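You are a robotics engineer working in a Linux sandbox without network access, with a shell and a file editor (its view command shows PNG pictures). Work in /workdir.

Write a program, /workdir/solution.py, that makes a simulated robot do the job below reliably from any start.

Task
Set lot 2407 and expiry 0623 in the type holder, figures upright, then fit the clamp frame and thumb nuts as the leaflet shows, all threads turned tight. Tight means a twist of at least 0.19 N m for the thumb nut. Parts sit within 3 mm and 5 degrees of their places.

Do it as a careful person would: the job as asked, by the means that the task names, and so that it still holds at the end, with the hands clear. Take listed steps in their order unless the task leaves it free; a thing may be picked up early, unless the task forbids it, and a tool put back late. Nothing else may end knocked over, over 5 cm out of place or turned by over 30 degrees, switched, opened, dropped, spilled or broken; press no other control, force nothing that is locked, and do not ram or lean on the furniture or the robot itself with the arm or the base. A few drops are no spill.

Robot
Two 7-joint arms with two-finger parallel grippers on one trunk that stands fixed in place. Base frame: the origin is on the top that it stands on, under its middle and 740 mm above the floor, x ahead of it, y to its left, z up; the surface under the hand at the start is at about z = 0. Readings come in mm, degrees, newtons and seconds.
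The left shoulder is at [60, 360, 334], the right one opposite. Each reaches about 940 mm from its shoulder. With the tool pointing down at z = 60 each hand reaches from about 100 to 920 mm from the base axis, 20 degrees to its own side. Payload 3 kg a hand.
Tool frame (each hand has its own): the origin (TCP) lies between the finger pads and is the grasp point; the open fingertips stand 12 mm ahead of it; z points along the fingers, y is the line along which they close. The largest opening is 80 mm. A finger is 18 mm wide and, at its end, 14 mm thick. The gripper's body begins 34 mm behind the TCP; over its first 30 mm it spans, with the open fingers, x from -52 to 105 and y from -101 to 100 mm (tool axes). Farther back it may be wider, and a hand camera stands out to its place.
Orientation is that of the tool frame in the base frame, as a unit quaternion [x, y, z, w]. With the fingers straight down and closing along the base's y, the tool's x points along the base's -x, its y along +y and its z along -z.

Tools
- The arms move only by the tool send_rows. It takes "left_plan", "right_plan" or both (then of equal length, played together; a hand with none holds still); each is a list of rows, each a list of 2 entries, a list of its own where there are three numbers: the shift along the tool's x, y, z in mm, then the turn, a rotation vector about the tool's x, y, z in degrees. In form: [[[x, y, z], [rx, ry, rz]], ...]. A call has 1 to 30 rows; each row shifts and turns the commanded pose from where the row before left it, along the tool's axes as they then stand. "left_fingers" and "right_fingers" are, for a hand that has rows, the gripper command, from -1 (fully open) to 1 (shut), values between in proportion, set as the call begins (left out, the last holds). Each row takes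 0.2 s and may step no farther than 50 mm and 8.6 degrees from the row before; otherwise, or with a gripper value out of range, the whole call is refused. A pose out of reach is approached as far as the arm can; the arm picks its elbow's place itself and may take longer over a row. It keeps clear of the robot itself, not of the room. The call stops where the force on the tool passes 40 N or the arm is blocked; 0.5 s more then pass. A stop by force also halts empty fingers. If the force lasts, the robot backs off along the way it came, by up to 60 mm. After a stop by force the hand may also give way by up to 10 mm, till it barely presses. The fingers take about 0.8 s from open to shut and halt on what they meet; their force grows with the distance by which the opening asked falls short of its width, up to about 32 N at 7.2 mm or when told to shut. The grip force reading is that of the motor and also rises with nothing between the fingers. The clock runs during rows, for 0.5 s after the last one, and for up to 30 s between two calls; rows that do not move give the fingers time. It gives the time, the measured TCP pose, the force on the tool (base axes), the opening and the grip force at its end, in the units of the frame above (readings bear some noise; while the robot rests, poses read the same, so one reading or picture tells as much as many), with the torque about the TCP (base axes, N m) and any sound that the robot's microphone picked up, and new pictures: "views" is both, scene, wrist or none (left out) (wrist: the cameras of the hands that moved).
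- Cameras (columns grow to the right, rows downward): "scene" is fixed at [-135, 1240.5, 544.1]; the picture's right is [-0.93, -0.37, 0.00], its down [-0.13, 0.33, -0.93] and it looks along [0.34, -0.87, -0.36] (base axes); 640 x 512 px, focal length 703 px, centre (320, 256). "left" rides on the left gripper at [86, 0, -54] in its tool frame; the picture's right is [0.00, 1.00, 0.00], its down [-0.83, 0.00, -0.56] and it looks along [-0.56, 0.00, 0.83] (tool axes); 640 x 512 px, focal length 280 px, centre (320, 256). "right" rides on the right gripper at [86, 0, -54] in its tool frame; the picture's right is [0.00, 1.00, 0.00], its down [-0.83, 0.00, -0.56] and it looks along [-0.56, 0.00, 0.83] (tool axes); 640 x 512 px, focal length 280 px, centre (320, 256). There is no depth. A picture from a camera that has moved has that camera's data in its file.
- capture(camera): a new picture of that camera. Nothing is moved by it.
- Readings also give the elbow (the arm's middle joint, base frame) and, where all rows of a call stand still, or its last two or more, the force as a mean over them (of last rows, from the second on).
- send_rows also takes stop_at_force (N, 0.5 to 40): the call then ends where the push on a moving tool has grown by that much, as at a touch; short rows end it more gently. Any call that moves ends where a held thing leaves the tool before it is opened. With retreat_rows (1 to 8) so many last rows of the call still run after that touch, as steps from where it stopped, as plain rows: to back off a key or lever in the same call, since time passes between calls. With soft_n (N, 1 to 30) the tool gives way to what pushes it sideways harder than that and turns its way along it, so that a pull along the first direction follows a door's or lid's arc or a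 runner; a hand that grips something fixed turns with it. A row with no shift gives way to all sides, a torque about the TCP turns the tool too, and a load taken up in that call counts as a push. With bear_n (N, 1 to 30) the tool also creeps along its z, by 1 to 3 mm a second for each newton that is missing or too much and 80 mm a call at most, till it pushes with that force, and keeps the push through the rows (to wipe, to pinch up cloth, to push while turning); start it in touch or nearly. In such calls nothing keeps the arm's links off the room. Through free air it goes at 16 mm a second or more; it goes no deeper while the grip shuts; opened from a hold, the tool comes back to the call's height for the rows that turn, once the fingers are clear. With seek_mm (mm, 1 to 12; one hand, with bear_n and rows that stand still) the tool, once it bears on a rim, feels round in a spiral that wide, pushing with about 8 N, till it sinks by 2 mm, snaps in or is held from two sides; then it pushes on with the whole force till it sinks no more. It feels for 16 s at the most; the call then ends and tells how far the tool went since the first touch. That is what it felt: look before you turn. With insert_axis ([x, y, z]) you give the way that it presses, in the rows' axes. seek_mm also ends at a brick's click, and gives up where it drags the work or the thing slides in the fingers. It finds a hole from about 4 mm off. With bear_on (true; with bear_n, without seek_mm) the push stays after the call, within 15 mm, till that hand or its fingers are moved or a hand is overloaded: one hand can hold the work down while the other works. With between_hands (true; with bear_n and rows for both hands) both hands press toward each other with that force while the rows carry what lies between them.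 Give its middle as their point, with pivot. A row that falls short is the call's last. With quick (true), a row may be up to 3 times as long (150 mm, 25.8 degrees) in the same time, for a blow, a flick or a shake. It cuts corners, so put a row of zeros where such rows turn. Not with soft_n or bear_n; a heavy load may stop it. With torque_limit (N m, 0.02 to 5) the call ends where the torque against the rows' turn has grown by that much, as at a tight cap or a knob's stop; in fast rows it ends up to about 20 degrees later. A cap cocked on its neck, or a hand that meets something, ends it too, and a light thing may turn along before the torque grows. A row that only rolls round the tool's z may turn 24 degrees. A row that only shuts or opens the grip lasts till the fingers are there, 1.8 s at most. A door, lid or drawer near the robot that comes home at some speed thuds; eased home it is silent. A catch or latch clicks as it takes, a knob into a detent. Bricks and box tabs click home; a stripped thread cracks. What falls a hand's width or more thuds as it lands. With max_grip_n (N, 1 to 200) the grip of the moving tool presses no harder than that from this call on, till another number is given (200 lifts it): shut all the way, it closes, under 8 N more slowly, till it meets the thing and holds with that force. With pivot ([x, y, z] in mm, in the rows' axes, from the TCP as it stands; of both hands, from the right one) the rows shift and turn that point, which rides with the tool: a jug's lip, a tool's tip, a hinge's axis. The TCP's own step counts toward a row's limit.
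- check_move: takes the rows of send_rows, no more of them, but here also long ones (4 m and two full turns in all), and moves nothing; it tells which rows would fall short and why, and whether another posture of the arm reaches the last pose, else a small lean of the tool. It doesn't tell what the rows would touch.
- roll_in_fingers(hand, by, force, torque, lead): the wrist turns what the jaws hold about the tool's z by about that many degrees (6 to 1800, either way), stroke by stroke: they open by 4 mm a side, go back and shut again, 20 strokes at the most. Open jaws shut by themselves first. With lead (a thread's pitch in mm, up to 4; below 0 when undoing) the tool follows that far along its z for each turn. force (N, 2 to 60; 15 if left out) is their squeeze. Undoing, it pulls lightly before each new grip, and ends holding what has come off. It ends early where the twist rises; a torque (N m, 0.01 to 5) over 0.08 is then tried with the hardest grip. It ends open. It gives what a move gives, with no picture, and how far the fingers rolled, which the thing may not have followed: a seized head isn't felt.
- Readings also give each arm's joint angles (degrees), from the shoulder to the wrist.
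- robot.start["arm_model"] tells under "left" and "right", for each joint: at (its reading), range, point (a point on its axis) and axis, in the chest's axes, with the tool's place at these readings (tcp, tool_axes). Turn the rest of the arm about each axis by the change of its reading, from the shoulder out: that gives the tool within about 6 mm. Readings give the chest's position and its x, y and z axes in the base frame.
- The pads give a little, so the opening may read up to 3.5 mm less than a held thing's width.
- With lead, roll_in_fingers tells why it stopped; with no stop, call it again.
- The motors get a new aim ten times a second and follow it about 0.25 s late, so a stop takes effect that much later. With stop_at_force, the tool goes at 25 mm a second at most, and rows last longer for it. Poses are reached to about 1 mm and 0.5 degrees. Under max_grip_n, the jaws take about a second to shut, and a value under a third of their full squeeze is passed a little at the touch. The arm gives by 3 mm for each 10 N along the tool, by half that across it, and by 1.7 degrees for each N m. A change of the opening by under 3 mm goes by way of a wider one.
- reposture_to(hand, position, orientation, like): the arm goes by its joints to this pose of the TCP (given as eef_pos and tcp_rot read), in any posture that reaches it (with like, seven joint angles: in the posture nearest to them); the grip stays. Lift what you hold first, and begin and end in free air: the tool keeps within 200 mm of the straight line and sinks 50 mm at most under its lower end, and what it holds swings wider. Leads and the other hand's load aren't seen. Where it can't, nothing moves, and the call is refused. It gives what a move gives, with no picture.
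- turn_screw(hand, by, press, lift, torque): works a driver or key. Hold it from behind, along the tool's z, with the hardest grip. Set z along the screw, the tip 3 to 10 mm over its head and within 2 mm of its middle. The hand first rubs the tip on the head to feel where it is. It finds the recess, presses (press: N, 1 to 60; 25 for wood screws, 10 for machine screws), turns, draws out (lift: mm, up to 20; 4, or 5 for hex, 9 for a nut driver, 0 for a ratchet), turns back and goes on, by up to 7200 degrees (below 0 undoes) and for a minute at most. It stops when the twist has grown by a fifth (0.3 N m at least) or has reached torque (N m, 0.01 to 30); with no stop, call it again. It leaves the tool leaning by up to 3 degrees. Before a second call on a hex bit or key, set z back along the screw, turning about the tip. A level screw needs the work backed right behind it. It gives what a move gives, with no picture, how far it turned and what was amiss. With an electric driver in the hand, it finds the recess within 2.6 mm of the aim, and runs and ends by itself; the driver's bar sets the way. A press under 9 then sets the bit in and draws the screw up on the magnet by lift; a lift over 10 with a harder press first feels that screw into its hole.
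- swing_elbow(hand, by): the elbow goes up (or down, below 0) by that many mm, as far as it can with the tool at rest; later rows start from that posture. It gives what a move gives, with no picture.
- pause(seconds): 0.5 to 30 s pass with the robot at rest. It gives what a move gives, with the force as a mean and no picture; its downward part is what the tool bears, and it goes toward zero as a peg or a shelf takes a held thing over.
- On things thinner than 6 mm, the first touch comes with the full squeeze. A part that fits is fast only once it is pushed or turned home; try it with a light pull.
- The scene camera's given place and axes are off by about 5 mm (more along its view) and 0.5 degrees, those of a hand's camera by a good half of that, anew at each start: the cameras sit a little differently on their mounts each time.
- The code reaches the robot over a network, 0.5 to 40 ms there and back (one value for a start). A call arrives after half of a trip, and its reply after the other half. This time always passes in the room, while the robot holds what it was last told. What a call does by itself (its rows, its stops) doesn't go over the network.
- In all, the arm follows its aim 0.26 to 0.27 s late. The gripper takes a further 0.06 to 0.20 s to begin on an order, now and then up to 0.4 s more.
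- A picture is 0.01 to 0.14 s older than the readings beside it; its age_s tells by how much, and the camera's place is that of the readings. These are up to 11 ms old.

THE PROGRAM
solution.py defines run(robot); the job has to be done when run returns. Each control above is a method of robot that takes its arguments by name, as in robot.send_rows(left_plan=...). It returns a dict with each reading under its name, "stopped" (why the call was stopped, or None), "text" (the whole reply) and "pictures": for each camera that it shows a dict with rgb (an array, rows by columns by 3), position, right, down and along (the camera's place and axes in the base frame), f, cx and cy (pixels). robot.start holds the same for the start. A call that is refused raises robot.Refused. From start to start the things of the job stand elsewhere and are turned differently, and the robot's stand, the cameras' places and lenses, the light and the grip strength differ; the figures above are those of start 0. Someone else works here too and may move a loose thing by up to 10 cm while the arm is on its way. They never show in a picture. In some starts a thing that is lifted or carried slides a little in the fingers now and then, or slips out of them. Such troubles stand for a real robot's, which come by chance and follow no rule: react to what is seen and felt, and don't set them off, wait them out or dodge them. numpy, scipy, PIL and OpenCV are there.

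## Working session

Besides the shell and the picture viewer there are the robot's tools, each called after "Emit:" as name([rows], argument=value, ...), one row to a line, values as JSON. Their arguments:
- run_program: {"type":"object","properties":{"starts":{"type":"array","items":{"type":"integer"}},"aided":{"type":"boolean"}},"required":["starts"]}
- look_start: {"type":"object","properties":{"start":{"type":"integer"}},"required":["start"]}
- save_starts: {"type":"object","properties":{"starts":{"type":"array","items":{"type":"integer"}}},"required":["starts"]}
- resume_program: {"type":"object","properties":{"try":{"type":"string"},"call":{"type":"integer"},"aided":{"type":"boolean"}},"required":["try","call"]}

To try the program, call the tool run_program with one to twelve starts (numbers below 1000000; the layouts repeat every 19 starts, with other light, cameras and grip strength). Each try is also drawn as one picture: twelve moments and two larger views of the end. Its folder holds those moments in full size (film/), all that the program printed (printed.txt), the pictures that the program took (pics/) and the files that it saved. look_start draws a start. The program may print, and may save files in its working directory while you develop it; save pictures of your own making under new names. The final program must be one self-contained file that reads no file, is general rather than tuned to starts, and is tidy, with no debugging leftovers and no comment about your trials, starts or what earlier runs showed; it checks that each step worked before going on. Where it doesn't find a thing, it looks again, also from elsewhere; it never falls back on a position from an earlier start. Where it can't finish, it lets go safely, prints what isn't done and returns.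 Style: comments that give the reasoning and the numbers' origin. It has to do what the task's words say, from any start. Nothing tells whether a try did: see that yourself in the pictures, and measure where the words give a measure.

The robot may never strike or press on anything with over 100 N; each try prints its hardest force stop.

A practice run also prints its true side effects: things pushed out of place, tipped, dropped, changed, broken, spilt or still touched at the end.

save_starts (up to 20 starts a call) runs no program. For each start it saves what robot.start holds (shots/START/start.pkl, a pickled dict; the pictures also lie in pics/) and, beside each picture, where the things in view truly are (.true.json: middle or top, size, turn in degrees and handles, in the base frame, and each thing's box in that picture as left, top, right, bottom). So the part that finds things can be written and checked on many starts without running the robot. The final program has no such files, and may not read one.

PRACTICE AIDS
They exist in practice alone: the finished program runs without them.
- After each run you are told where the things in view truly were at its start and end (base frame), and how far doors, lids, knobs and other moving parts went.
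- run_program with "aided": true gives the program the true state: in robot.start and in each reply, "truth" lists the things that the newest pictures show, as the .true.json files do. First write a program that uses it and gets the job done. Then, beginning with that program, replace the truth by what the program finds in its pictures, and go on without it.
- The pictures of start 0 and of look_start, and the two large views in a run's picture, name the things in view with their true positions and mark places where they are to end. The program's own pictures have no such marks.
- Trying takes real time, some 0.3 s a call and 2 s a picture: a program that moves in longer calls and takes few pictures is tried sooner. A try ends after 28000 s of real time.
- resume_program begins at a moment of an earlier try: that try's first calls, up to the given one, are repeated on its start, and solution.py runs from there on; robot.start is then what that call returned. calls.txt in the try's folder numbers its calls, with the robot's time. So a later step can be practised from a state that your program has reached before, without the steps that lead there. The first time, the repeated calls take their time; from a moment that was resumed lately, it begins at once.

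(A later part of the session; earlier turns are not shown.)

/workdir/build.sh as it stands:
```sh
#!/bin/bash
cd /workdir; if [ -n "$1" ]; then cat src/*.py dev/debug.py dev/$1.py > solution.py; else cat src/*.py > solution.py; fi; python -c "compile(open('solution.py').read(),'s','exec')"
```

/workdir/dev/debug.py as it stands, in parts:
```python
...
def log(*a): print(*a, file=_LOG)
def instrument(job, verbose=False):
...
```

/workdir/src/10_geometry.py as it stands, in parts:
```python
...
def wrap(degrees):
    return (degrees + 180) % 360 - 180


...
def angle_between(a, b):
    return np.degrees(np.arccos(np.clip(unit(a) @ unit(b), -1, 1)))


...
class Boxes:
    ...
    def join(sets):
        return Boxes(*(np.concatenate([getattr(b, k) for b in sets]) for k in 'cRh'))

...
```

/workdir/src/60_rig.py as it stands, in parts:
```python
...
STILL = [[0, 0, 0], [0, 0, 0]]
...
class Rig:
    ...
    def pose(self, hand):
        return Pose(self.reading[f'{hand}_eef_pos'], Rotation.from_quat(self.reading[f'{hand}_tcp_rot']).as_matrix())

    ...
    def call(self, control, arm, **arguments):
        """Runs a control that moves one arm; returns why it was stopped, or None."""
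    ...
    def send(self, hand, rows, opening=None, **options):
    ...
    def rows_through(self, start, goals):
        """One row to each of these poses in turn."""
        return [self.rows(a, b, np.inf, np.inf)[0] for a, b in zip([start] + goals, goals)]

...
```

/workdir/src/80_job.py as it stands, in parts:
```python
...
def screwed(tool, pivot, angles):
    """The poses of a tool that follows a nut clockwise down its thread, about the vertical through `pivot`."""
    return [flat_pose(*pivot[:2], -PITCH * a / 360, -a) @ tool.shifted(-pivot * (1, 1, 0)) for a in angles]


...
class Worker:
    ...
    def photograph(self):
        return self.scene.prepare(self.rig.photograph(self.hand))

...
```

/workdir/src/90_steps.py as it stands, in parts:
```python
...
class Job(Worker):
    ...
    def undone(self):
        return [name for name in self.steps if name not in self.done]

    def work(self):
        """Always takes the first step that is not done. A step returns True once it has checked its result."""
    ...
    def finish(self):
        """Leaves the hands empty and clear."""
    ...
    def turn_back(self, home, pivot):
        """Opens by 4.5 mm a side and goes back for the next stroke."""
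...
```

```bash
cd /workdir && cat src/90_steps.py; cat dev/debug.py dev/full.py dev/probe.py dev/dv.py dev/ed.py dev/lg.sh
```

```text
# ---------------------------------------------------------------------------
# The steps of the leaflet.
# ---------------------------------------------------------------------------

TRIES = 20  # for any one step; standing a part up or looking for it counts as a try
AWKWARD = 6.5  # the cost of a plan that leaves the hand next to no room; an easy one costs under 1

LONG_STROKE, SHORT_STROKE = 120, 48  # degrees that the wrist turns a nut in one grip
# Twists in N m. A nut runs down with under 0.05. The pads slip on its knurl at 0.3 to 0.4.
SEATING_TWIST, FINAL_TWIST, PROOF_TWIST = 0.15, 0.4, 0.24


class Job(Worker):
    def __init__(self, robot):
        super().__init__(robot)
        self.steps = {'withdrawing the hands': self.withdraw, 'finding the type holder': self.survey,
                      'laying the parts out': self.lay_out}
        self.steps.update({self.type_step(slot): partial(self.set_type, slot) for slot in range(len(CODE))})
        self.steps.update({'proofreading the code': self.proofread, 'the clamp frame': self.fit_frame,
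                           'the thumb nut at the LOT end': partial(self.fit_nut, STUDS_Y[0]),
                           'the thumb nut at the EXP end': partial(self.fit_nut, STUDS_Y[1])})
        self.done = set()
        self.types = {}  # by pocket
        self.first_views = []

    @staticmethod
    def type_step(slot):
        return f'figure {CODE[slot]} in pocket {slot + 1}'

    def undone(self):
        return [name for name in self.steps if name not in self.done]

    def work(self):
        """Always takes the first step that is not done. A step returns True once it has checked its result."""
        tries = dict.fromkeys(self.steps, TRIES)
        while self.undone() and tries[self.undone()[0]]:
            name = self.undone()[0]
            tries[name] -= 1
            log('==', name)
            try:
                if self.held:  # looking and taking would open the fingers
                    self.get_clear()
                elif self.steps[name]():
                    self.done.add(name)
            except Trouble as trouble:
                print(f'{name}: {trouble}')
                log('TROUBLE', trouble)
                self.recover()

    def finish(self):
        """Leaves the hands empty and clear."""
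        for _ in range(3):
            try:
                self.get_clear()
                if self.hand:
                    self.rig.travel(self.hand, PARKED, parking=True)
                return
            except Trouble as trouble:
                print(f'parking: {trouble}')

    def withdraw(self):
        self.rig.withdraw()
        return True

    def survey(self):
        scene, views = self.scene, self.first_views
        views += self.overview()
        if not scene.find_leaflet(views) and self.searches < 2:
            return False
        for view in views:
            scene.prepare(view)
        if not scene.find_holder(views):
            return False
        self.calibrate(views)
        scene.furnish()
        scene.find_board(views)
        scene.find_spares(views)
        scene.update(views)
        while not scene.is_complete() and self.searches < 3:  # a part not seen is a part in the way
            self.search()
        del scene.fixed['unknown']
        log('PARTS', scene.holder.p, scene.holder.yaw, *[f'\n  {p.kind} {p.figure} {p.middle} {p.pose.R[:, 2]}' for p in scene.parts])
        return True

    def calibrate(self, earlier):
        """Fits each camera's mount, and the holder's pose, to the pockets seen from three sides.

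        The mounts are millimetres off the data sheet, and a type has 0.45 mm of play in its pocket.
        """
        scene, views, poses = self.scene, {}, []
        for hand in sorted(HANDS, key=lambda hand: hand != self.hand):
            views[hand] = [view for view in earlier if view.hand == hand]
            for y, yaw, lean in ((50, 0, 20), (0, -90 * SIDE[hand], 0), (-50, 180, 10)):
                views[hand] += map(scene.prepare, self.look(scene.holder((0, y, BLOCK_TOP)), 150, facing(yaw, lean), (hand,)))
            pose, self.rig.mounts[hand], quality = calibrate_camera(views[hand], scene.holder)
            log('calibrated', hand, pose.p, round(pose.yaw, 2), round(quality, 2))
            poses.append(pose)
            # A true calibration has nine tenths of the edge points in place, and both hands agree to 0.4 mm.
            if quality < 0.75 or norm(pose.p - poses[0].p) > 1.2:
                raise Trouble(f'the {hand} camera could not be calibrated')
        scene.holder = flat_pose(*(poses[0].p + poses[1].p)[:2] / 2, 0, heading(poses[0].R[:, 0] + poses[1].R[:, 0]))

    def lay_out(self):
        """Brings out the parts that the hand could not get at once the holder is full."""
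        scene = self.scene
        scene.fixed['full holder'] = FULL_HOLDER.at(scene.holder)
        cornered = [part for part in scene.loose() if scene.fixed['holder'].distance(part.middle).min() < 100
                    and not self.pick_options(part, grips(part.kind, [part.pose], 'moving'), enough=1) and part.outings < 3]
        del scene.fixed['full holder']
        for part in cornered[:1]:
            log('cornered', part.kind, part.middle)
            part.outings += 1
            self.move(part, None) or self.drag(part)
        return not cornered

    def fetch(self, parts, berth):
        """Picks up one of the parts, for the one of the berth's goal poses that is returned.

        Where something else has to be done first, that is done and None is returned.
        """
        scene = self.scene
        in_the_way = [part for part in scene.loose() if scene.on_block(part)]
        if not parts:
            self.search()
            return None
        if np.isinf(berth.least_cost):
            self.rig.shunned.clear()
            raise Trouble('neither hand reaches the place')
        plans = [(plan, part) for part in parts if in_the_way in ([], [part])
                 for plan in [self.plan_fitting(part, berth)] if plan]
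        log('fit plans', *[f'{plan[0]:.1f} {plan[1]} {part.middle.round()} lean {angle_between(plan[2].tool.R[:, 2], -Z):.0f}' for plan, part in plans])
        if plans:
            plan, part = min(plans, key=lambda p: p[0][0] + norm(p[1].middle - berth.goals[0].p) / 400)
            if plan[0] > AWKWARD and not part.outings and self.move(part, berth, plan[0] - 3):
                return None
            self.pick(part, *plan[1:5])
            return plan[5]
        if in_the_way:
            self.bring_out(in_the_way, None)
        else:
            self.bring_out(sorted(parts, key=lambda part: not part.upright), berth)
        return None

    def seat(self, goal, depth, slack, stroke=0):
        """Brings the held part over its place and presses it the last `depth` mm, less `slack`, into it."""
        rig, hand, kind = self.rig, self.hand, self.held.kind
        for _ in range(2):
            # Beside the block the part is seen against the table, not against the types already set.
            self.carry(goal, self.scene.holder.R @ vec(30, 0, 0), stroke)
            if not self.inspect() or not self.grip_is_true():
                raise Trouble(f'the {kind} has shifted in the fingers')
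            tool = goal @ self.inside.inverse()
            for height in (depth + 14, depth + 3):
                rig.line(hand, tool.shifted(height * Z), 8)
            push = {'bear_n': 8, 'insert_axis': (-tool.R[2]).tolist()}  # straight down, in the tool's axes
            rig.send(hand, [STILL] * 10, **push)
            for radius in (2.5, 4.5):
                if not self.is_down(goal, slack) and self.grip_is_true():
                    rig.send(hand, [STILL] * 6, seek_mm=radius, **push)
            self.check_grip()
            if self.is_down(goal, slack):
                return
            rig.rise(hand, CARRY_HEIGHT)
        raise Trouble(f'the {kind} does not go into its place')

    def check_placed(self, part, goal, views):
        """Whether the pictures show a part in its place; if they don't, it counts as loose."""
        part.placed = self.scene.sits_at(part, goal, views)
        if not part.placed:
            self.scene_of_work = part.middle
            raise Trouble(f'the {part.kind} is not seen in its place')

    def set_type(self, slot):
        scene, figure, pocket = self.scene, CODE[slot], self.scene.pocket(slot)
        types = [part for part in scene.loose('type') if part.figure == figure]
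        unread = [part for part in scene.loose('type') if part.figure is None]
        either_way = Berth(self.rig, 'type', [pocket, pocket @ HALF_TURN])
        if unread and not types:
            for part in [part for part in unread if part.upright][:1]:
                self.review(part.middle)
                if part.figure or part not in scene.parts:
                    return False
            self.bring_out(unread, either_way)
            return False
        # A nought is the same either way up.
        goal = self.fetch(types, either_way if figure == '0' else Berth(self.rig, 'type', [pocket]))
        if not goal:
            return False
        part = self.types[slot] = self.held
        self.seat(goal, BLOCK_TOP - POCKET_FLOOR, 3)
        self.release(goal)
        self.check_placed(part, goal, [self.photograph()])
        return True

    def proofread(self):
        """Reads the whole code again before the frame locks it in."""
        scene = self.scene
        self.scene_of_work = scene.holder.p
        views = [scene.prepare(view) for y in (45, -45) for view in self.look(scene.holder((0, y, 48)), 140, facing(0, 25))]
        if not views:
            raise Trouble('the holder cannot be looked at')
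        for slot, part in self.types.items():
            pocket = scene.pocket(slot)
            part.placed = (scene.sits_at(part, part.pose, views) and scene.read(part, views) and part.figure == CODE[slot]
                           and (part.figure == '0' or part.pose.R[:, 0] @ pocket.R[:, 0] > 0))
            if not part.placed:
                self.done.discard(self.type_step(slot))
        if not all(part.placed for part in self.types.values()):
            raise Trouble('the code does not read as it should')
        return True

    def fit_frame(self):
        seat = self.scene.holder.shifted(BLOCK_TOP * Z)
        goal = self.fetch(self.scene.loose('frame'), Berth(self.rig, 'frame', [seat, seat @ HALF_TURN]))
        if not goal:
            return False
        part = self.held
        self.seat(goal, STUD_TOP - BLOCK_TOP, 2)
        self.release(goal)
        self.check_placed(part, goal, [self.photograph()])
        return True

    def fit_nut(self, y):
        seat = self.scene.holder @ Pose((0, y, BLOCK_TOP + FRAME_THICKNESS))
        berth = Berth(self.rig, 'nut', [rolled(seat, yaw) for yaw in range(0, 360, 30)], LONG_STROKE)
        if berth.least_cost > AWKWARD:  # close to an arm's foot the hand has little room to turn
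            berth = Berth(self.rig, 'nut', berth.goals, SHORT_STROKE)
        goal = self.fetch(self.scene.loose('nut'), berth)
        if not goal:
            return False
        part, thread = self.held, STUD_TOP - seat.p[2]
        # The stud's tip goes 1.5 mm into the nut before the thread takes.
        self.seat(goal, thread, thread - 0.5, berth.stroke)
        self.screw_down(goal, berth.stroke)
        self.release(goal)
        self.check_placed(part, goal, [self.photograph()])
        return True

    def turn_nut(self, pivot, degrees, step, twist):
        """Grips, and turns clockwise about a vertical line. Returns (angle turned, whether the twist stopped it)."""
        rig, hand = self.rig, self.hand
        start = rig.aims[hand]
        rows = rig.rows_through(start, screwed(start, pivot, range(step, degrees + 1, step)))
        stopped = rig.send(hand, [STILL] + rows, 0, torque_limit=twist)
        log('   turn', round(wrap(start.yaw - rig.pose(hand).yaw)), rig.pose(hand).p, rig.reading[f'{hand}_ft_force'], rig.reading[f'{hand}_wrist_torque'], rig.opening(hand))
        self.check_grip()
        return wrap(start.yaw - rig.pose(hand).yaw), bool(stopped) and 'torque' in stopped

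    def turn_back(self, home, pivot):
        """Opens by 4.5 mm a side and goes back for the next stroke."""
        rig, hand = self.rig, self.hand
        back = wrap(home.yaw - rig.aims[hand].yaw)
        way = screwed(home, pivot, np.linspace(back, 0, 2 + int(abs(back) / 8)))
        stopped = rig.send(hand, [STILL] + rig.rows_through(rig.aims[hand], way), self.grip.width + 9)
        if stopped:
            raise Trouble(stopped)

    def screw_down(self, goal, span):
        """Runs the held nut down its stud and tightens it, stroke by stroke."""
        rig, hand = self.rig, self.hand
        start, turned = rig.aims[hand], 0.0
        pivot, home = (start @ self.inside).p, goal @ self.grip.tool

        def stroke(degrees, step, twist):
            nonlocal pivot, turned
            if turned:
                pivot = goal.p
                self.turn_back(home.shifted(max(start.p[2] - home.p[2] - PITCH * turned / 360, 0) * Z), pivot)
            angle, firm = self.turn_nut(pivot, degrees, step, twist)
            turned += max(angle, 10)
            return firm

        # Six turns bring it down on the frame; nine leave room for a late start of the thread.
        while turned < 9 * 360:
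            if stroke(span, 8, SEATING_TWIST):
                for _ in range(2):
                    stroke(SHORT_STROKE, 6, FINAL_TWIST)
                if stroke(SHORT_STROKE, 4, PROOF_TWIST):
                    log('   tight after', turned)
                    return
        self.release(goal)
        raise Trouble('the nut does not come tight')


def run(robot):
    job = Job(robot)
    try:
        job.work()
    finally:
        job.finish()
    print('Not done: ' + '; '.join(job.undone()) if job.undone() else 'The code is set, the frame is on and both nuts are tight.')


# ---- dev only ----
import pickle, time, sys, traceback
np.set_printoptions(suppress=True, precision=2, linewidth=200)
_LOG = open('log.txt', 'w', buffering=1); _N = [0]; _VIEWS = []
def log(*a): print(*a, file=_LOG)
def instrument(job, verbose=False):
    rig = job.rig; call = rig.call; photo = rig.photograph
    def logged(control, arm, **a):
        try: r = call(control, arm, **a)
        except Trouble as e: log('REFUSED', control, rig.joints(a.get('hand', rig.active)).round(), np.round(a.get('like', 0)), str(e)[:150]); raise
        _N[0] += 1
        if r or any(k in a for k in ('seek_mm', 'by')):
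            h = arm; extra = {k: v for k, v in a.items() if 'plan' not in k}
            text = ' '.join(l for l in rig.reading['text'].split('\n') if not l.startswith(('left', 'right', 'chest', 't:', 'truth')))
            text = text.replace('the commanded pose is now the measured one', 'C=M')
            log(f"#{_N[0]} t{rig.reading['t']}", control, extra, 'p', rig.pose(h).p, 'F', np.array(rig.reading[f'{h}_ft_force']), 'T', np.array(rig.reading[f'{h}_wrist_torque']), 'gap', rig.opening(h), '|', text[:420])
        return r
    def photograph(hand):
        v = photo(hand)
        _VIEWS.append(dict(tag=str(_N[0]), png=cv2.imencode('.png', v.rgb)[1], hand=hand, p=v.tool.p, R=v.tool.R, opening=v.opening, truth=rig.reading.get('truth')))
        log(f'#{_N[0]} photo {len(_VIEWS) - 1} {hand} t{rig.reading["t"]}')
        return v
    rig.call, rig.photograph = logged, photograph
def dump(job, name):
    sc = job.scene; P = lambda p: p and (p.p, p.R)
    pickle.dump(dict(n=_N[0], mounts={h: P(m) for h, m in job.rig.mounts.items()}, active=job.rig.active, holder=P(sc.holder), board=P(sc.board),
                     fixed={k: (b.c, b.R, b.h) for k, b in sc.fixed.items()}, parts=[(p.kind, P(p.pose), p.figure, p.placed) for p in sc.parts]), open(f'state_{name}.pkl', 'wb'))
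    log(f'#{_N[0]} STATE {name}')
def restore(job, path):
    d = pickle.load(open(path, 'rb')); sc = job.scene; P = lambda p: p and Pose(*p)
    job.rig.mounts.update({h: P(m) for h, m in d['mounts'].items()}); job.rig.active = d['active']; sc.holder, sc.board = P(d['holder']), P(d['board'])
    sc.fixed = {k: Boxes(*b) for k, b in d['fixed'].items()}; _N[0] = d['n']
    for kind, pose, figure, placed in d['parts']: sc.parts.append(Part(kind, P(pose), figure)); sc.parts[-1].placed = placed
def finish(job):
    pickle.dump(_VIEWS, open('views.pkl', 'wb')); log('cpu', time.process_time())
def run(robot):
    job = Job(robot); instrument(job)
    recover, survey, count = job.recover, job.steps['finding the type holder'], [0]
    def logged_recover():
        count[0] += 1; dump(job, f'before{count[0]}'); recover()
        log('LOOSE', *[f'{p.kind} {p.figure} {p.middle.round()} {p.pose.R[:, 2].round(1)};' for p in job.scene.loose()])
        pickle.dump(_VIEWS, open('views.pkl', 'wb'))
    def logged_survey():
        r = survey(); dump(job, 'survey'); return r
    job.recover = logged_recover; job.steps['finding the type holder'] = logged_survey
    try:
        job.work(); job.finish()
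    except Exception: log(traceback.format_exc()); print('EXCEPTION')
    log('UNDONE', job.undone()); print('undone', job.undone())
    finish(job)
def run(robot):
    job = Job(robot); instrument(job); rig = job.rig
    for name in list(job.steps):
        if name.startswith(('figure', 'proof')): del job.steps[name]
    screw = job.screw_down
    def nut_yaw(goal):
        rig.photograph(job.hand)
        t = [t for t in rig.reading['truth'] if t['name'] == 'thumb nut' and norm(np.array(t['centre'][:2]) - goal.p[:2]) < 8]
        return (t[0]['yaw'], t[0]['centre'][2]) if t else None
    def experiment(goal, span):
        screw(goal, span); hand = job.hand; home = goal @ job.grip.tool
        job.turn_back(screwed(home, goal.p, [48])[0], goal.p); log('EXP final', nut_yaw(goal))
        for sign, count in ((-1, 22), (1, 26)):
            rig.send(hand, [STILL] * 4, 0)
            for k in range(count):
                a = rig.aims[hand]
                rig.send(hand, rig.rows_through(a, screwed(a, goal.p, [1.5 * sign, 3 * sign])) + [STILL] * 2)
                T = []
                for _ in range(3): T.append(robot.pause(seconds=0.5)[f'{hand}_wrist_torque'][2])
                log('EXP', sign, round(rig.pose(hand).yaw, 1), nut_yaw(goal), T, rig.opening(hand))
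    job.screw_down = lambda goal, span: (experiment if goal.p[1] > job.scene.holder.p[1] else screw)(goal, span)
    try: job.work(); job.finish()
    except Exception: log(traceback.format_exc()); print('EXCEPTION')
    print(job.undone()); finish(job)
import pickle,glob,sys,os
for _f in sorted(glob.glob('/workdir/src/*.py')): exec(compile(open(_f).read(),_f,'exec'))
from mont import mont
np.set_printoptions(suppress=True,precision=2,linewidth=200)
def load(run):
    d='/workdir/runs/'+run; mounts={h:NOMINAL_MOUNT for h in HANDS}; out=[]
    for r in pickle.load(open(d+'/views.pkl','rb')):
        v=View(dict(rgb=cv2.imdecode(r['png'],1),f=280.,cx=320.,cy=256.),r['hand'],Pose(r['p'],r['R']),r['opening'],mounts); v.tag=r['tag']; v.truth=r.get('truth'); out.append(v)
    return out

RUNS=['009_start0']+[f'010_start{i}' for i in (3,5,10,11,13,16,17)]
def truth(V,tags=('survey',)):
    T={}
    for v in V:
        if v.tag in tags:
            for t in v.truth: T[(t['name'],round(t['centre'][0]/8),round(t['centre'][1]/8))]=t
    return list(T.values())
def crop(v,c,half=40,zoom=4,draw=(),img=None):
    px=v.project(c).round(); im=v.rgb if img is None else np.clip(np.repeat(img[...,None],3,2),0,255).astype(np.uint8)
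    M=np.array([[zoom,0,-zoom*(px[0]-half)],[0,zoom,-zoom*(px[1]-half)]],float)
    out=cv2.warpAffine(np.ascontiguousarray(im),M,(2*half*zoom,)*2,flags=cv2.INTER_CUBIC)
    for pts,col in draw:
        for q in (v.project(pts)@M[:,:2].T+M[:,2]).reshape(-1,2): cv2.circle(out,tuple(int(round(k)) for k in np.clip(q,-1e4,1e4)),1,col,-1)
    return out
def log(*a): pass
def calibrated(run):
    """views of a full run, with mounts refitted from its first views"""
    V=load(run); f=f'/tmp/cal2_{run}.pkl'
    import re
    text=open(f'/workdir/runs/{run}/log.txt').read()
    m=re.search(r'PARTS \[(.*?)\] (\S+)',text); H=flat_pose(*map(float,m[1].split()),float(m[2]))
    n=len(re.findall(r' photo ',text[:m.start()]))
    if not os.path.exists(f):
        d={}
        for hand in HANDS:
            _,mm,q=fit_edges([v for v in V[:n] if v.hand==hand],'grey',lambda v,p:POCKET_EDGES,H,leeway((10,10,0),(0,0,3)),(7,5,3,1.5,1,1),0.02,hand); d[hand]=(mm.p,mm.R)
        pickle.dump(d,open(f,'wb'))
    for h,m in pickle.load(open(f,'rb')).items(): V[0].mounts[h]=Pose(*m)
    return V,H,n
def wire(boxes,n=12):
    c=boxes.corners().reshape(-1,8,3); t=np.linspace(0,1,n)[:,None]
    return np.concatenate([b[i]+t*(b[i^k]-b[i]) for b in c for i in range(8) for k in (1,2,4) if i<i^k])
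class FakeRobot:
    def __init__(s):
        s.start={}
        for h in HANDS:
            p,R,_=forward(h,PARKED); s.start.update({f'{h}_eef_pos':p,f'{h}_tcp_rot':Rotation.from_matrix(R).as_quat(),f'{h}_joint angles':PARKED,f'{h}_finger_gap':80})
def fake_job(i):
    """a Job whose scene holds layout i's true fixed things"""
    import layouts
    job=Job(FakeRobot()); sc=job.scene; del sc.fixed['unknown']; T=layouts.things(i)
    for t in T:
        P=flat_pose(*t['centre'][:2],0,t['yaw']+90)
        if t['name']=='type board': sc.board=P; sc.fixed['board']=BOARD.at(P); sc.holder=P@Pose((-105,-275,0)); sc.fixed['holder']=HOLDER.at(sc.holder)
        if t['name']=='code leaflet': sc.fixed['leaflet']=LEAFLET.at(P@Pose((-68,0,0)))
        if t['name']=='blue clamp frame': sc.parts.append(Part('frame',P.shifted(14*Z)))
        if 'figure' in t['name'] and t['tilt']<5: sc.parts.append(Part('type',P.shifted((t['centre'][2]-14)*Z)))
        if t['name']=='thumb nut': sc.parts.append(Part('nut',P))
    return job,T
def real_job(run,name='survey'):
    job=Job(FakeRobot()); d=pickle.load(open(f'/workdir/runs/{run}/state_{name}.pkl','rb')); sc=job.scene; P=lambda p: p and Pose(*p)
    job.rig.mounts.update({h:P(m) for h,m in d['mounts'].items()}); sc.holder,sc.board=P(d['holder']),P(d['board'])
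    sc.fixed={k:Boxes(*b) for k,b in d['fixed'].items()}; sc.fixed['bases']=ARM_BASES; sc.furnish()
    for kind,pose,figure,placed in d['parts']: sc.parts.append(Part(kind,P(pose),figure)); sc.parts[-1].placed=placed
    return job
def edit(path,*pairs):
    path=path if path.startswith('/') else '/workdir/src/'+path
    s=open(path).read()
    for a,b in pairs:
        if isinstance(a,tuple):
            i=s.index(a[0]); s=s[:i]+b+(s[s.index(a[1],i):] if a[1] else '')
        else:
            assert s.count(a)==1,(s.count(a),a)
            s=s.replace(a,b)
    open(path,'w').write(s)
#!/bin/bash
# usage: lg.sh run from to
grep -av 'photo\|offset\|  turn \|^confirm\|STATE\|^REFUSED' runs/$1/log.txt | sed -e "s/np.float64//g; s/'insert_axis': \[[^]]*\]//; s/; C=M//; s/(the readings are from after the stop)//" | awk "/$2/{f=1} f; /$3/{if(f)exit}" | grep -av '^LOOSE' | cut -c1-${4:-230}
```

```bash
cd /workdir && ls runs | tail -30 && grep -a 'EXP\|tight\|==\|TROUBLE' runs/029_start63/log.txt | cut -c1-160 | head -90
```

```text
022_start30
022_start31
022_start34
022_start36
022_start37
023_start38
023_start44
023_start48
023_start49
023_start50
023_start51
023_start53
023_start55
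024_start44
025_start57
025_start58
025_start59
025_start60
025_start63
025_start69
026_start57
026_start59
026_start61
026_start62
026_start63
026_start69
027_start63
028_start62
029_start57
029_start63
== withdrawing the hands
== finding the type holder
== laying the parts out
== laying the parts out
TROUBLE stopped in row 1 (left hand): the arm was blocked (arm near the robot's body); the commanded pose is now the measured one
== laying the parts out
== the clamp frame
TROUBLE the frame has shifted in the fingers
== the clamp frame
== the thumb nut at the LOT end
   tight after 2303.111764781417
EXP final (-123.0, 49.0)
EXP -1 74.5 (-123.0, 49.0) [-0.04, -0.02, 0.0] 25.9
EXP -1 77.7 (-123.0, 49.0) [-0.05, -0.04, -0.03] 25.9
EXP -1 80.7 (-123.0, 49.0) [0.01, 0.01, -0.03] 25.8
EXP -1 83.7 (-123.0, 49.0) [-0.01, -0.04, 0.05] 25.2
EXP -1 86.5 (-123.0, 49.0) [0.04, 0.09, 0.09] 25.4
EXP -1 89.7 (-123.0, 49.0) [0.1, 0.11, 0.05] 24.8
EXP -1 92.6 (-122.0, 49.0) [-0.06, -0.03, -0.02] 24.9
EXP -1 95.4 (-121.0, 49.0) [-0.12, -0.13, -0.03] 24.9
EXP -1 98.4 (-118.0, 49.0) [-0.1, -0.1, -0.08] 24.9
EXP -1 101.4 (-115.0, 49.0) [0.04, -0.06, 0.03] 24.9
EXP -1 104.5 (-112.0, 49.0) [-0.1, 0.01, 0.1] 24.9
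EXP -1 107.7 (-109.0, 49.0) [-0.09, -0.02, -0.02] 24.9
EXP -1 110.5 (-106.0, 49.0) [0.02, -0.02, -0.01] 24.9
EXP -1 113.4 (-103.0, 49.0) [0.03, -0.01, 0.0] 24.9
EXP -1 116.4 (-100.0, 49.0) [0.0, -0.04, -0.02] 24.9
EXP -1 119.6 (-97.0, 49.0) [-0.03, 0.01, -0.01] 24.9
EXP -1 122.4 (-94.0, 49.0) [0.04, 0.02, 0.02] 24.9
EXP -1 125.7 (-91.0, 49.0) [0.01, -0.03, 0.0] 24.9
EXP -1 128.5 (-88.0, 49.0) [0.05, 0.01, 0.0] 24.9
EXP -1 131.9 (-85.0, 49.0) [0.0, 0.03, 0.01] 24.9
EXP -1 134.6 (-82.0, 49.0) [0.03, -0.02, -0.01] 24.9
EXP -1 137.4 (-79.0, 49.0) [0.02, 0.0, 0.01] 24.9
EXP 1 134.8 (-82.0, 49.0) [-0.03, -0.03, -0.02] 24.9
EXP 1 131.6 (-85.0, 49.0) [0.02, 0.05, -0.01] 24.9
EXP 1 128.8 (-88.0, 49.0) [-0.03, -0.01, -0.01] 24.9
EXP 1 125.9 (-90.0, 49.0) [0.01, -0.03, 0.0] 24.9
EXP 1 122.8 (-94.0, 49.0) [0.02, 0.02, 0.04] 24.9
EXP 1 119.7 (-97.0, 49.0) [0.04, 0.01, 0.0] 24.9
EXP 1 116.7 (-100.0, 49.0) [0.05, 0.02, 0.03] 24.9
EXP 1 113.8 (-103.0, 49.0) [0.01, 0.01, 0.05] 24.9
EXP 1 110.9 (-105.0, 49.0) [0.06, 0.06, 0.04] 24.9
EXP 1 108.0 (-108.0, 49.0) [0.03, 0.06, -0.02] 24.9
EXP 1 105.0 (-111.0, 49.0) [0.04, 0.0, -0.03] 24.9
EXP 1 101.8 (-114.0, 49.0) [0.09, 0.1, 0.05] 24.9
EXP 1 99.1 (-117.0, 49.0) [0.02, 0.08, 0.06] 24.9
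EXP 1 96.2 (-120.0, 49.0) [0.18, 0.19, 0.02] 24.9
EXP 1 92.9 (-122.0, 49.0) [0.11, 0.09, 0.02] 24.9
EXP 1 90.3 (-124.0, 49.0) [0.14, 0.1, 0.08] 24.9
EXP 1 87.2 (-125.0, 49.0) [0.16, 0.1, 0.19] 25.1
EXP 1 84.0 (-125.0, 49.0) [0.14, 0.1, 0.16] 25.4
EXP 1 80.8 (-126.0, 49.0) [0.05, 0.13, 0.11] 25.6
EXP 1 78.0 (-126.0, 49.0) [0.11, 0.12, 0.06] 25.9
EXP 1 75.0 (-126.0, 49.0) [0.11, 0.04, 0.07] 26.0
EXP 1 71.9 (-126.0, 49.0) [0.09, 0.03, 0.07] 26.0
EXP 1 68.9 (-126.0, 49.0) [0.02, 0.01, 0.0] 26.0
EXP 1 65.8 (-126.0, 49.0) [0.03, 0.08, -0.06] 25.9
EXP 1 62.8 (-126.0, 49.0) [-0.03, -0.11, -0.1] 25.5
EXP 1 59.7 (-126.0, 49.0) [0.0, 0.02, -0.01] 25.2
== the thumb nut at the EXP end
TROUBLE the nut has shifted in the fingers
== the thumb nut at the EXP end
   tight after 2317.7506323194257
TROUBLE the nut is not seen in its place
== the thumb nut at the EXP end
TROUBLE stopped in row 3 (left hand): the held thing left the tool; the commanded pose is now the measured one
== the thumb nut at the EXP end
== the thumb nut at the EXP end
== the thumb nut at the EXP end
== the thumb nut at the EXP end
== the thumb nut at the EXP end
== the thumb nut at the EXP end
== the thumb nut at the EXP end
== the thumb nut at the EXP end
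== the thumb nut at the EXP end
== the thumb nut at the EXP end
== the thumb nut at the EXP end
== the thumb nut at the EXP end
== the thumb nut at the EXP end
== the thumb nut at the EXP end
== the thumb nut at the EXP end
== the thumb nut at the EXP end
== the thumb nut at the EXP end
```

```bash
cd /workdir && cat > dev/probe.py <<'EOF'
def run(robot):
    job = Job(robot); instrument(job); rig = job.rig
    for name in list(job.steps):
        if name.startswith(('figure', 'proof')) or 'EXP' in name: del job.steps[name]
    screw = job.screw_down
    def nut_yaw(goal):
        rig.photograph(job.hand)
        t = [t for t in rig.reading['truth'] if t['name'] == 'thumb nut' and norm(np.array(t['centre'][:2]) - goal.p[:2]) < 8]
        return t[0]['yaw'] if t else None
    def words():
        return ' '.join(l for l in rig.reading['text'].split('\n') if not l.startswith(('left', 'right', 'chest', 't:', 'truth')))[:300]
    def experiment(goal, span):
        screw(goal, span); hand = job.hand; home = goal @ job.grip.tool
        log('EXP lean', angle_between(home.R[:, 2], -Z), 'grip', rig.reading[f'{hand}_grasp_force'])
        job.turn_back(home, goal.p); log('EXP final', nut_yaw(goal))
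        def loosen():
            job.turn_back(screwed(home, goal.p, [60])[0], goal.p)
            a = rig.aims[hand]
            rig.send(hand, [STILL] * 4, 0)
            rig.send(hand, rig.rows_through(a, screwed(a, goal.p, range(-4, -61, -4))))
            job.turn_back(home, goal.p); log('EXP loosened', nut_yaw(goal))
        loosen()
        for t in (0.1, 0.15, 0.19, 0.25, 0.3, 0.5, 0.5):
            rig.call('roll_in_fingers', hand, hand=hand, by=120, torque=t, lead=1, force=60); w = words()
            log('EXP roll', t, nut_yaw(goal), w)
            job.turn_back(home, goal.p)
        loosen()
        for limit in (0.08, 0.12, 0.16, 0.2, 0.24, 0.28, 0.32, 0.4, 0.6):
            rig.send(hand, [STILL] * 4, 0); a = rig.aims[hand]
            s = rig.send(hand, rig.rows_through(a, screwed(a, goal.p, np.arange(1.5, 45.1, 1.5))), torque_limit=limit)
            T, turned = rig.reading[f'{hand}_wrist_torque'][2], wrap(a.yaw - rig.pose(hand).yaw)
            job.turn_back(home, goal.p)
            log('EXP slow', limit, round(turned, 1), T, bool(s), nut_yaw(goal))
        for step, deg in ((8, 48), (8, 48), (4, 24), (4, 24), (3, 12), (3, 12), (20, 60), (20, 60)):
            rig.send(hand, [STILL] * 4, 0); a = rig.aims[hand]
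            s = rig.send(hand, [[[0, 0, 0], [0, 0, step]]] * (deg // step))
            T = rig.reading[f'{hand}_wrist_torque'][2]
            job.turn_back(home, goal.p)
            log('EXP plain', step, deg, T, nut_yaw(goal))
    job.screw_down = experiment
    try: job.work(); job.finish()
    except Exception: log(traceback.format_exc()); print('EXCEPTION')
    print(job.undone()); finish(job)
EOF
./build.sh probe
```

```text
(no output)
```

Emit:
run_program(starts=[63,69], aided=true)

```text
start 63: the program ran to its end; ended at 708 s after 266 calls; force stops 0; side effects: none; picture: runs/030_start63/film.png
truly, at the start (base frame, mm): figure two type middle [280.0, 229.0, 14.0], turned -52.0 degrees; figure four type middle [329.0, 176.0, 14.0], turned -134.0 degrees; figure zero type middle [394.0, -270.0, 14.0], turned -35.0 degrees; figure seven type middle [329.0, -325.0, 14.0], turned 113.0 degrees; figure zero type middle [305.0, -189.0, 14.0], turned 8.0 degrees; figure six type middle [267.0, -60.0, 7.0], turned -33.0 degrees; figure two type middle [126.0, 193.0, 14.0], turned 177.0 degrees; figure three type middle [263.0, -157.0, 14.0], turned -39.0 degrees; blue clamp frame middle [283.0, -498.0, 18.0], turned -71.0 degrees; thumb nut middle [128.0, -258.0, 9.0], turned -4.0 degrees; thumb nut middle [284.0, -250.0, 9.0], turned -102.0 degrees; code leaflet middle [545.0, -175.0, 133.0], turned -91.0 degrees; figure one type middle [364.0, -5.0, 22.0], turned -85.0 degrees; frame rest middle [283.0, -498.0, 7.0], turned -71.0 degrees; type board middle [340.0, -23.0, 7.0], turned -85.0 degrees; figure eight type middle [322.0, -105.0, 22.0], turned -85.0 degrees
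truly, at the end (base frame, mm): figure two type middle [280.0, 229.0, 14.0], turned -52.0 degrees; figure four type middle [329.0, 176.0, 14.0], turned -134.0 degrees; figure zero type middle [394.0, -270.0, 14.0], turned -35.0 degrees; figure seven type middle [329.0, -325.0, 14.0], turned 113.0 degrees; figure zero type middle [305.0, -189.0, 14.0], turned 8.0 degrees; figure six type middle [223.0, 20.0, 7.0], turned 60.0 degrees; figure two type middle [126.0, 193.0, 14.0], turned 177.0 degrees; figure three type middle [263.0, -157.0, 14.0], turned -39.0 degrees; blue clamp frame middle [209.0, -199.0, 36.0], turned 90.0 degrees; thumb nut middle [93.0, -198.0, 9.0], turned 5.0 degrees; thumb nut middle [210.0, -82.0, 49.0], turned 170.0 degrees
[]

start 69: the program ran to its end; ended at 1562 s after 782 calls; force stops 13, the hardest at 42 N; side effects: none; picture: runs/030_start69/film.png
truly, at the start (base frame, mm): figure two type middle [433.0, 88.0, 14.0], turned -171.0 degrees; figure four type middle [340.0, 509.0, 14.0], turned -19.0 degrees; figure zero type middle [338.0, 200.0, 14.0], turned 4.0 degrees; figure seven type middle [168.0, 313.0, 14.0], turned 148.0 degrees; figure zero type middle [202.0, 236.0, 14.0], turned -109.0 degrees; figure six type middle [256.0, 349.0, 14.0], turned -81.0 degrees; figure two type middle [307.0, 141.0, 7.0], turned -138.0 degrees; figure three type middle [438.0, 186.0, 14.0], turned 129.0 degrees; blue clamp frame middle [334.0, -192.0, 18.0], turned -74.0 degrees; thumb nut middle [300.0, -21.0, 9.0], turned 125.0 degrees; thumb nut middle [154.0, -219.0, 9.0], turned -127.0 degrees; figure one type middle [390.0, 341.0, 22.0], turned -90.0 degrees; figure five type middle [340.0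, 341.0, 22.0], turned -90.0 degrees; type board middle [365.0, 325.0, 7.0], turned -90.0 degrees; code leaflet middle [584.0, 16.0, 133.0], turned -92.0 degrees; figure eight type middle [340.0, 245.0, 22.0], turned -90.0 degrees
truly, at the end (base frame, mm): figure two type middle [433.0, 88.0, 14.0], turned -171.0 degrees; figure zero type middle [338.0, 200.0, 14.0], turned 4.0 degrees; figure seven type middle [168.0, 313.0, 14.0], turned 148.0 degrees; figure zero type middle [202.0, 236.0, 14.0], turned -109.0 degrees; figure six type middle [256.0, 349.0, 14.0], turned -81.0 degrees; figure two type middle [307.0, 141.0, 7.0], turned -138.0 degrees; figure three type middle [438.0, 186.0, 14.0], turned 129.0 degrees; blue clamp frame middle [259.0, 50.0, 36.0], turned 90.0 degrees; thumb nut middle [354.0, 74.0, 9.0], turned 153.0 degrees; thumb nut middle [260.0, 168.0, 49.0], turned -169.0 degrees
he tool passed its limit at 40 N (the readings are from after the stop); the commanded pose is now the measured one
the thumb nut at the LOT end: stopped in row 1 (right hand): the force on the tool passed its limit at 40 N (the readings are from after the stop); the commanded pose is now the measured one
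the thumb nut at the LOT end: the right arm does not get there
the thumb nut at the LOT end: the right arm does not get there
the thumb nut at the LOT end: stopped in row 1 (right hand): the force on the tool passed its limit at 40 N (the readings are from after the stop); the commanded pose is now the measured one
the thumb nut at the LOT end: stopped in row 1 (right hand): the force on the tool passed its limit at 40 N (the readings are from after the stop); the commanded pose is now the measured one
the thumb nut at the LOT end: the right arm does not get there
the thumb nut at the LOT end: stopped in row 1 (right hand): the force on the tool passed its limit at 40 N (the readings are from after the stop); the commanded pose is now the measured one
the thumb nut at the LOT end: stopped in row 1 (right hand): the force on the tool passed its limit at 40 N (the readings are from after the stop); the commanded pose is now the measured one
the thumb nut at the LOT end: stopped in row 1 (right hand): the force on the tool passed its limit at 40 N (the readings are from after the stop); the commanded pose is now the measured one
the thumb nut at the LOT end: the right arm does not get there
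the thumb nut at the LOT end: stopped in row 1 (right hand): the force on the tool passed its limit at 40 N (the readings are from after the stop); the commanded pose is now the measured one
the thumb nut at the LOT end: the right arm does not get there
the thumb nut at the LOT end: stopped in row 1 (right hand): the force on the tool passed its limit at 40 N (the readings are from after the stop); the commanded pose is now the measured one
the thumb nut at the LOT end: the right arm does not get there
the thumb nut at the LOT end: stopped in row 1 (right hand): the force on the tool passed its limit at 40 N (the readings are from after the stop); the commanded pose is now the measured one
the thumb nut at the LOT end: stopped in row 1 (right hand): the force on the tool passed its limit at 40 N (the readings are from after the stop); the commanded pose is now the measured one
the thumb nut at the LOT end: the right arm does not get there
['the thumb nut at the LOT end']
```

```bash
cd /workdir && for s in 63 69; do echo "--- $s"; grep -a 'EXP\|tight\|TROUBLE' runs/030_start$s/log.txt | cut -c1-330 | head -48; done
```

```text
--- 63
   tight after 2315.9906268182353
EXP lean 0.0 grip 19.9
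EXP final 178.0
EXP loosened -121.0
EXP roll 0.1 -168.0 fingers rolled: 32.0 strokes: 2 stopped: the twist at the wrist rose to the torque asked for
EXP roll 0.15 -168.0 fingers rolled: 1.0 strokes: 2 stopped: the twist at the wrist rose to the torque asked for
EXP roll 0.19 -173.0 fingers rolled: 11.0 strokes: 2 stopped: the twist at the wrist rose to the torque asked for
EXP roll 0.25 -180.0 fingers rolled: 21.0 strokes: 2 stopped: the twist at the wrist rose to the torque asked for
EXP roll 0.3 178.0 fingers rolled: 62.0 strokes: 3 stopped: the twist at the wrist rose to the torque asked for
EXP roll 0.5 176.0 fingers rolled: 120.0 strokes: 2
EXP roll 0.5 175.0 fingers rolled: 120.0 strokes: 2
EXP loosened 176.0
EXP slow 0.08 0.2 0.04 True 176.0
EXP slow 0.12 -0.3 0.0 True 175.0
EXP slow 0.16 0.8 0.05 True 175.0
EXP slow 0.2 29.5 -0.1 True 175.0
EXP slow 0.24 29.8 -0.06 True 175.0
EXP slow 0.28 30.6 -0.05 True 174.0
EXP slow 0.32 44.7 0.2 False 174.0
EXP slow 0.4 44.6 0.13 False 173.0
EXP slow 0.6 44.6 0.16 False 172.0
EXP plain 8 48 0.07 172.0
EXP plain 8 48 0.15 172.0
EXP plain 4 24 0.05 172.0
EXP plain 4 24 -0.04 172.0
EXP plain 3 12 0.08 171.0
EXP plain 3 12 0.14 171.0
EXP plain 20 60 -0.03 171.0
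EXP plain 20 60 0.05 170.0
--- 69
   tight after 2254.1946168185473
EXP lean 14.999999999999996 grip 35.3
EXP final -162.0
EXP loosened -162.0
EXP roll 0.1 -164.0 stops so far: 1, the hardest at 40 N fingers rolled: 0.0 strokes: 2 stopped: the twist at the wrist rose to the torque asked for
EXP roll 0.15 -166.0 stops so far: 1, the hardest at 40 N fingers rolled: 0.0 strokes: 2 stopped: the twist at the wrist rose to the torque asked for
EXP roll 0.19 -167.0 stops so far: 1, the hardest at 40 N fingers rolled: 0.0 strokes: 2 stopped: the twist at the wrist rose to the torque asked for
EXP roll 0.25 -167.0 stops so far: 1, the hardest at 40 N fingers rolled: 1.0 strokes: 2 stopped: the twist at the wrist rose to the torque asked for
EXP roll 0.3 -167.0 stops so far: 1, the hardest at 40 N fingers rolled: 1.0 strokes: 2 stopped: the twist at the wrist rose to the torque asked for
EXP roll 0.5 -168.0 stops so far: 1, the hardest at 40 N fingers rolled: 1.0 strokes: 2 stopped: the twist at the wrist rose to the torque asked for
EXP roll 0.5 -168.0 stops so far: 1, the hardest at 40 N fingers rolled: 1.0 strokes: 2 stopped: the twist at the wrist rose to the torque asked for
EXP loosened -130.0
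EXP slow 0.08 1.2 -0.06 True -131.0
EXP slow 0.12 4.3 0.07 True -135.0
EXP slow 0.16 7.9 -0.04 True -139.0
EXP slow 0.2 11.6 -0.13 True -142.0
EXP slow 0.24 15.8 -0.03 True -146.0
EXP slow 0.28 20.8 0.0 True -150.0
EXP slow 0.32 22.3 -0.25 True -152.0
EXP slow 0.4 26.6 0.12 True -155.0
EXP slow 0.6 44.0 0.42 False -168.0
TROUBLE send_rows was refused: row 2 steps farther than a row can; nothing moved
TROUBLE in recovery: stopped in row 3 (left hand): the force on the tool passed its limit at 42 N (the readings are from after the stop); the commanded pose is now the measured one
TROUBLE stopped in row 1 (right hand): the force on the tool passed its limit at 40 N (the readings are from after the stop); the commanded pose is now the measured one
TROUBLE stopped in row 1 (right hand): the force on the tool passed its limit at 40 N (the readings are from after the stop); the commanded pose is now the measured one
TROUBLE the right arm does not get there
TROUBLE the right arm does not get there
TROUBLE stopped in row 1 (right hand): the force on the tool passed its limit at 40 N (the readings are from after the stop); the commanded pose is now the measured one
TROUBLE stopped in row 1 (right hand): the force on the tool passed its limit at 40 N (the readings are from after the stop); the commanded pose is now the measured one
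TROUBLE in recovery: the nut is not as it was put down
TROUBLE the right arm does not get there
TROUBLE stopped in row 1 (right hand): the force on the tool passed its limit at 40 N (the readings are from after the stop); the commanded pose is now the measured one
TROUBLE stopped in row 1 (right hand): the force on the tool passed its limit at 40 N (the readings are from after the stop); the commanded pose is now the measured one
TROUBLE stopped in row 1 (right hand): the force on the tool passed its limit at 40 N (the readings are from after the stop); the commanded pose is now the measured one
TROUBLE the right arm does not get there
TROUBLE stopped in row 1 (right hand): the force on the tool passed its limit at 40 N (the readings are from after the stop); the commanded pose is now the measured one
TROUBLE the right arm does not get there
TROUBLE stopped in row 1 (right hand): the force on the tool passed its limit at 40 N (the readings are from after the stop); the commanded pose is now the measured one
TROUBLE the right arm does not get there
TROUBLE stopped in row 1 (right hand): the force on the tool passed its limit at 40 N (the readings are from after the stop); the commanded pose is now the measured one
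TROUBLE stopped in row 1 (right hand): the force on the tool passed its limit at 40 N (the readings are from after the stop); the commanded pose is now the measured one
TROUBLE the right arm does not get there
```

```bash
cd /workdir && dev/lg.sh 030_start69 'EXP slow 0.6' 'zzzz' 300 | head -50; grep -ac crack runs/030_start69/log.txt
```

```text
EXP slow 0.6 44.0 0.42 False -168.0
TROUBLE send_rows was refused: row 2 steps farther than a row can; nothing moved
#180 t528.3 send_rows {} p [263.7 171.1  72.9] F [0.7 4.6 8.2] T [ 0.09 -0.07  0.07] gap 0.0 | stops so far: 2, the hardest at 42 N stopped in row 3 (left hand): the force on the tool passed its limit at 42 N 
TROUBLE in recovery: stopped in row 3 (left hand): the force on the tool passed its limit at 42 N ; the commanded pose is now the measured one
line missed [-1.    3.   -2.13] .7] left joints allow a turn about the tool's z of: [0.0, -340.0] chest position: [0.1, 0.1, 334.0] chest axes: [[1.0, 0.0, 0.0], [0.0, 1.0, 0.0], [0.0, 0.0, 1.0]] stops so far: 2, the hardest at 42 N
== the thumb nut at the LOT end
fit plans
move plan nut None [299.96 -21.29  12.  ] [0. 0. 1.] ((1.4), 'right', 26.0, array([355.,  75.,   0.]), [35, 35], 0)
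gripped 25.6 36.4 [-0.15  0.28 -0.4 ]
in hand [0.6 0.6 0.7] [ 3.1   0.12 -2.  ] [ 0.   -1.88  0.  ] 25.6
#199 t584.6 send_rows {'stop_at_force': 3} p [357.3  71.3  17.7] F [0.2 0.4 1.1] T [ 0.01  0.01 -0.07] gap 25.6 | stops so far: 2, the hardest at 42 N stopped in row 6 (right hand): the force on the tool changed by as much as was asked; the commanded pose now lies on the row's line, as far along as 
== the thumb nut at the LOT end
fit plans 0.6 right [356.  75.  12.] lean 0
gripped 25.9 36.0 [-0.04 -0.03  0.3 ]
in hand [0.82 0.82 0.82] [ 0.65  0.07 -0.31] [ 0. -0. -0.] 25.9
line missed [ 0.9  -0.33  7.11] allow a turn about the tool's z of: [290.0, -110.0] chest position: [0.1, 0.1, 334.0] chest axes: [[1.0, 0.0, 0.0002], [0.0, 1.0, 0.0001], [-0.0002, -0.0001, 1.0]] stops so far: 2, the hardest at 42 N
#214 t613.9 send_rows {} p [260.2 168.3  70.7] F [-2.  -4.7  7.8] T [-0.04 -0.02 -0.03] gap 25.4 | stops so far: 3, the hardest at 42 N stopped in row 1 (right hand): the force on the tool passed its limit at 40 N 
TROUBLE stopped in row 1 (right hand): the force on the tool passed its limit at 40 N ; the commanded pose is now the measured one
in hand [0.23 0.23 0.2 ] [-0.38  0.07 -0.82] [0. 0. 0.] 25.4
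#220 t626.6 send_rows {'stop_at_force': 3} p [355.6  75.7  12.5] F [0.  0.4 0.3] T [-0.01 -0.02  0.02] gap 25.4 | stops so far: 3, the hardest at 42 N stopped in row 22 (right hand): the force on the tool changed by as much as was asked; the commanded pose now lies on the row's line, as far along as
== the thumb nut at the LOT end
fit plans 0.3 right [356.  76.  12.] lean 0
gripped 25.9 36.1 [-0.14  0.2   0.3 ]
in hand [0.8 0.8 0.8] [ 1.02  0.09 -0.21] [ 0. -0.  0.] 25.9
line missed [0.22 0.29 7.11] allow a turn about the tool's z of: [290.0, -110.0] chest position: [0.1, 0.1, 334.0] chest axes: [[1.0, 0.0, 0.0001], [0.0, 1.0, 0.0001], [-0.0001, -0.0001, 1.0]] stops so far: 3, the hardest at 42 N
#240 t667.5 send_rows {} p [258.8 167.7  70.7] F [ 0.3 -0.1  1.3] T [ 0.   -0.02  0.  ] gap 25.4 | stops so far: 4, the hardest at 42 N stopped in row 1 (right hand): the force on the tool passed its limit at 40 N 
TROUBLE stopped in row 1 (right hand): the force on the tool passed its limit at 40 N ; the commanded pose is now the measured one
in hand [0.15 0.15 0.17] [-0.06 -0.07  0.76] [-0.  0. -0.] 25.4
#246 t679.7 send_rows {'stop_at_force': 3} p [354.1  76.4  12.6] F [0.2 0.4 0.6] T [-0.04  0.    0.  ] gap 25.4 | stops so far: 4, the hardest at 42 N stopped in row 22 (right hand): the force on the tool changed by as much as was asked; the commanded pose now lies on the row's line, as far along as
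== the thumb nut at the LOT end
fit plans 0.3 right [354.  77.  12.] lean 0
gripped 25.6 36.0 [ 0.08 -0.57 -0.1 ]
in hand [0.82 0.82 0.82] [ 0.2   0.08 -0.  ] [0. 0. 0.] 25.6
line missed [-0.08  0.99  6.7 ] allow a turn about the tool's z of: [290.0, -110.0] chest position: [0.1, 0.1, 334.0] chest axes: [[1.0, 0.0, 0.0001], [0.0, 1.0, 0.0001], [-0.0001, -0.0001, 1.0]] stops so far: 4, the hardest at 42 N
line missed [0.22 0.99 4.3 ] llow a turn about the tool's z of: [290.0, -110.0] chest position: [-0.0, 0.1, 334.0] chest axes: [[1.0, 0.0, 0.0002], [0.0, 1.0, 0.0001], [-0.0002, -0.0001, 1.0]] stops so far: 4, the hardest at 42 N
SHUN right [259.48 168.11  66.6 ] 30 [-0. -0. -1.] [  34.   34.   34.  122.  -34.   34. -118.] 106
TROUBLE the right arm does not get there
line missed [ -0.5   -2.3  -10.82]  right joints allow a turn about the tool's z of: [290.0, -110.0] chest position: [0.1, 0.1, 334.0] chest axes: [[1.0, 0.0, 0.0], [0.0, 1.0, 0.0], [0.0, 0.0, 1.0]] stops so far: 4, the hardest at 42 N
in hand [0.07 0.07 0.07] [-0.12  0.    0.12] [-0.  0.  0.] 25.6
== the thumb nut at the LOT end
fit plans 0.2 right [355.  75.  12.] lean 0
gripped 24.6 36.0 [-0.55 -0.05 -0.2 ]
in hand [0.9 0.9 0.9] [0.47 0.11 0.01] [0.01 0.   0.  ] 24.6
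line missed [-0.27  0.36  6.99] allow a turn about the tool's z of: [190.0, -210.0] chest position: [0.1, 0.1, 334.0] chest axes: [[1.0, 0.0, 0.0002], [0.0, 1.0, 0.0001], [-0.0002, -0.0001, 1.0]] stops so far: 4, the hardest at 42 N
line missed [-0.57  1.56  4.29] llow a turn about the tool's z of: [190.0, -210.0] chest position: [-0.0, 0.1, 334.0] chest axes: [[1.0, 0.0, 0.0002], [0.0, 1.0, 0.0002], [-0.0002, -0.0002, 1.0]] stops so far: 4, the hardest at 42 N
SHUN right [259.47 169.14  66.71] -75 [-0.  0. -1.] [ 34.  34.  34. 122. -34.  34. -13.] 146
TROUBLE the right arm does not get there
line missed [  0.5   -1.9  -11.97]  right joints allow a turn about the tool's z of: [190.0, -210.0] chest position: [0.1, 0.1, 334.0] chest axes: [[1.0, 0.0, 0.0], [0.0, 1.0, 0.0], [0.0, 0.0, 1.0]] stops so far: 4, the hardest at 42 N
in hand [0.17 0.17 0.2 ] [ 0.18  0.02 -0.94] [ 0. -0. -0.] 24.5
== the thumb nut at the LOT end
0
```

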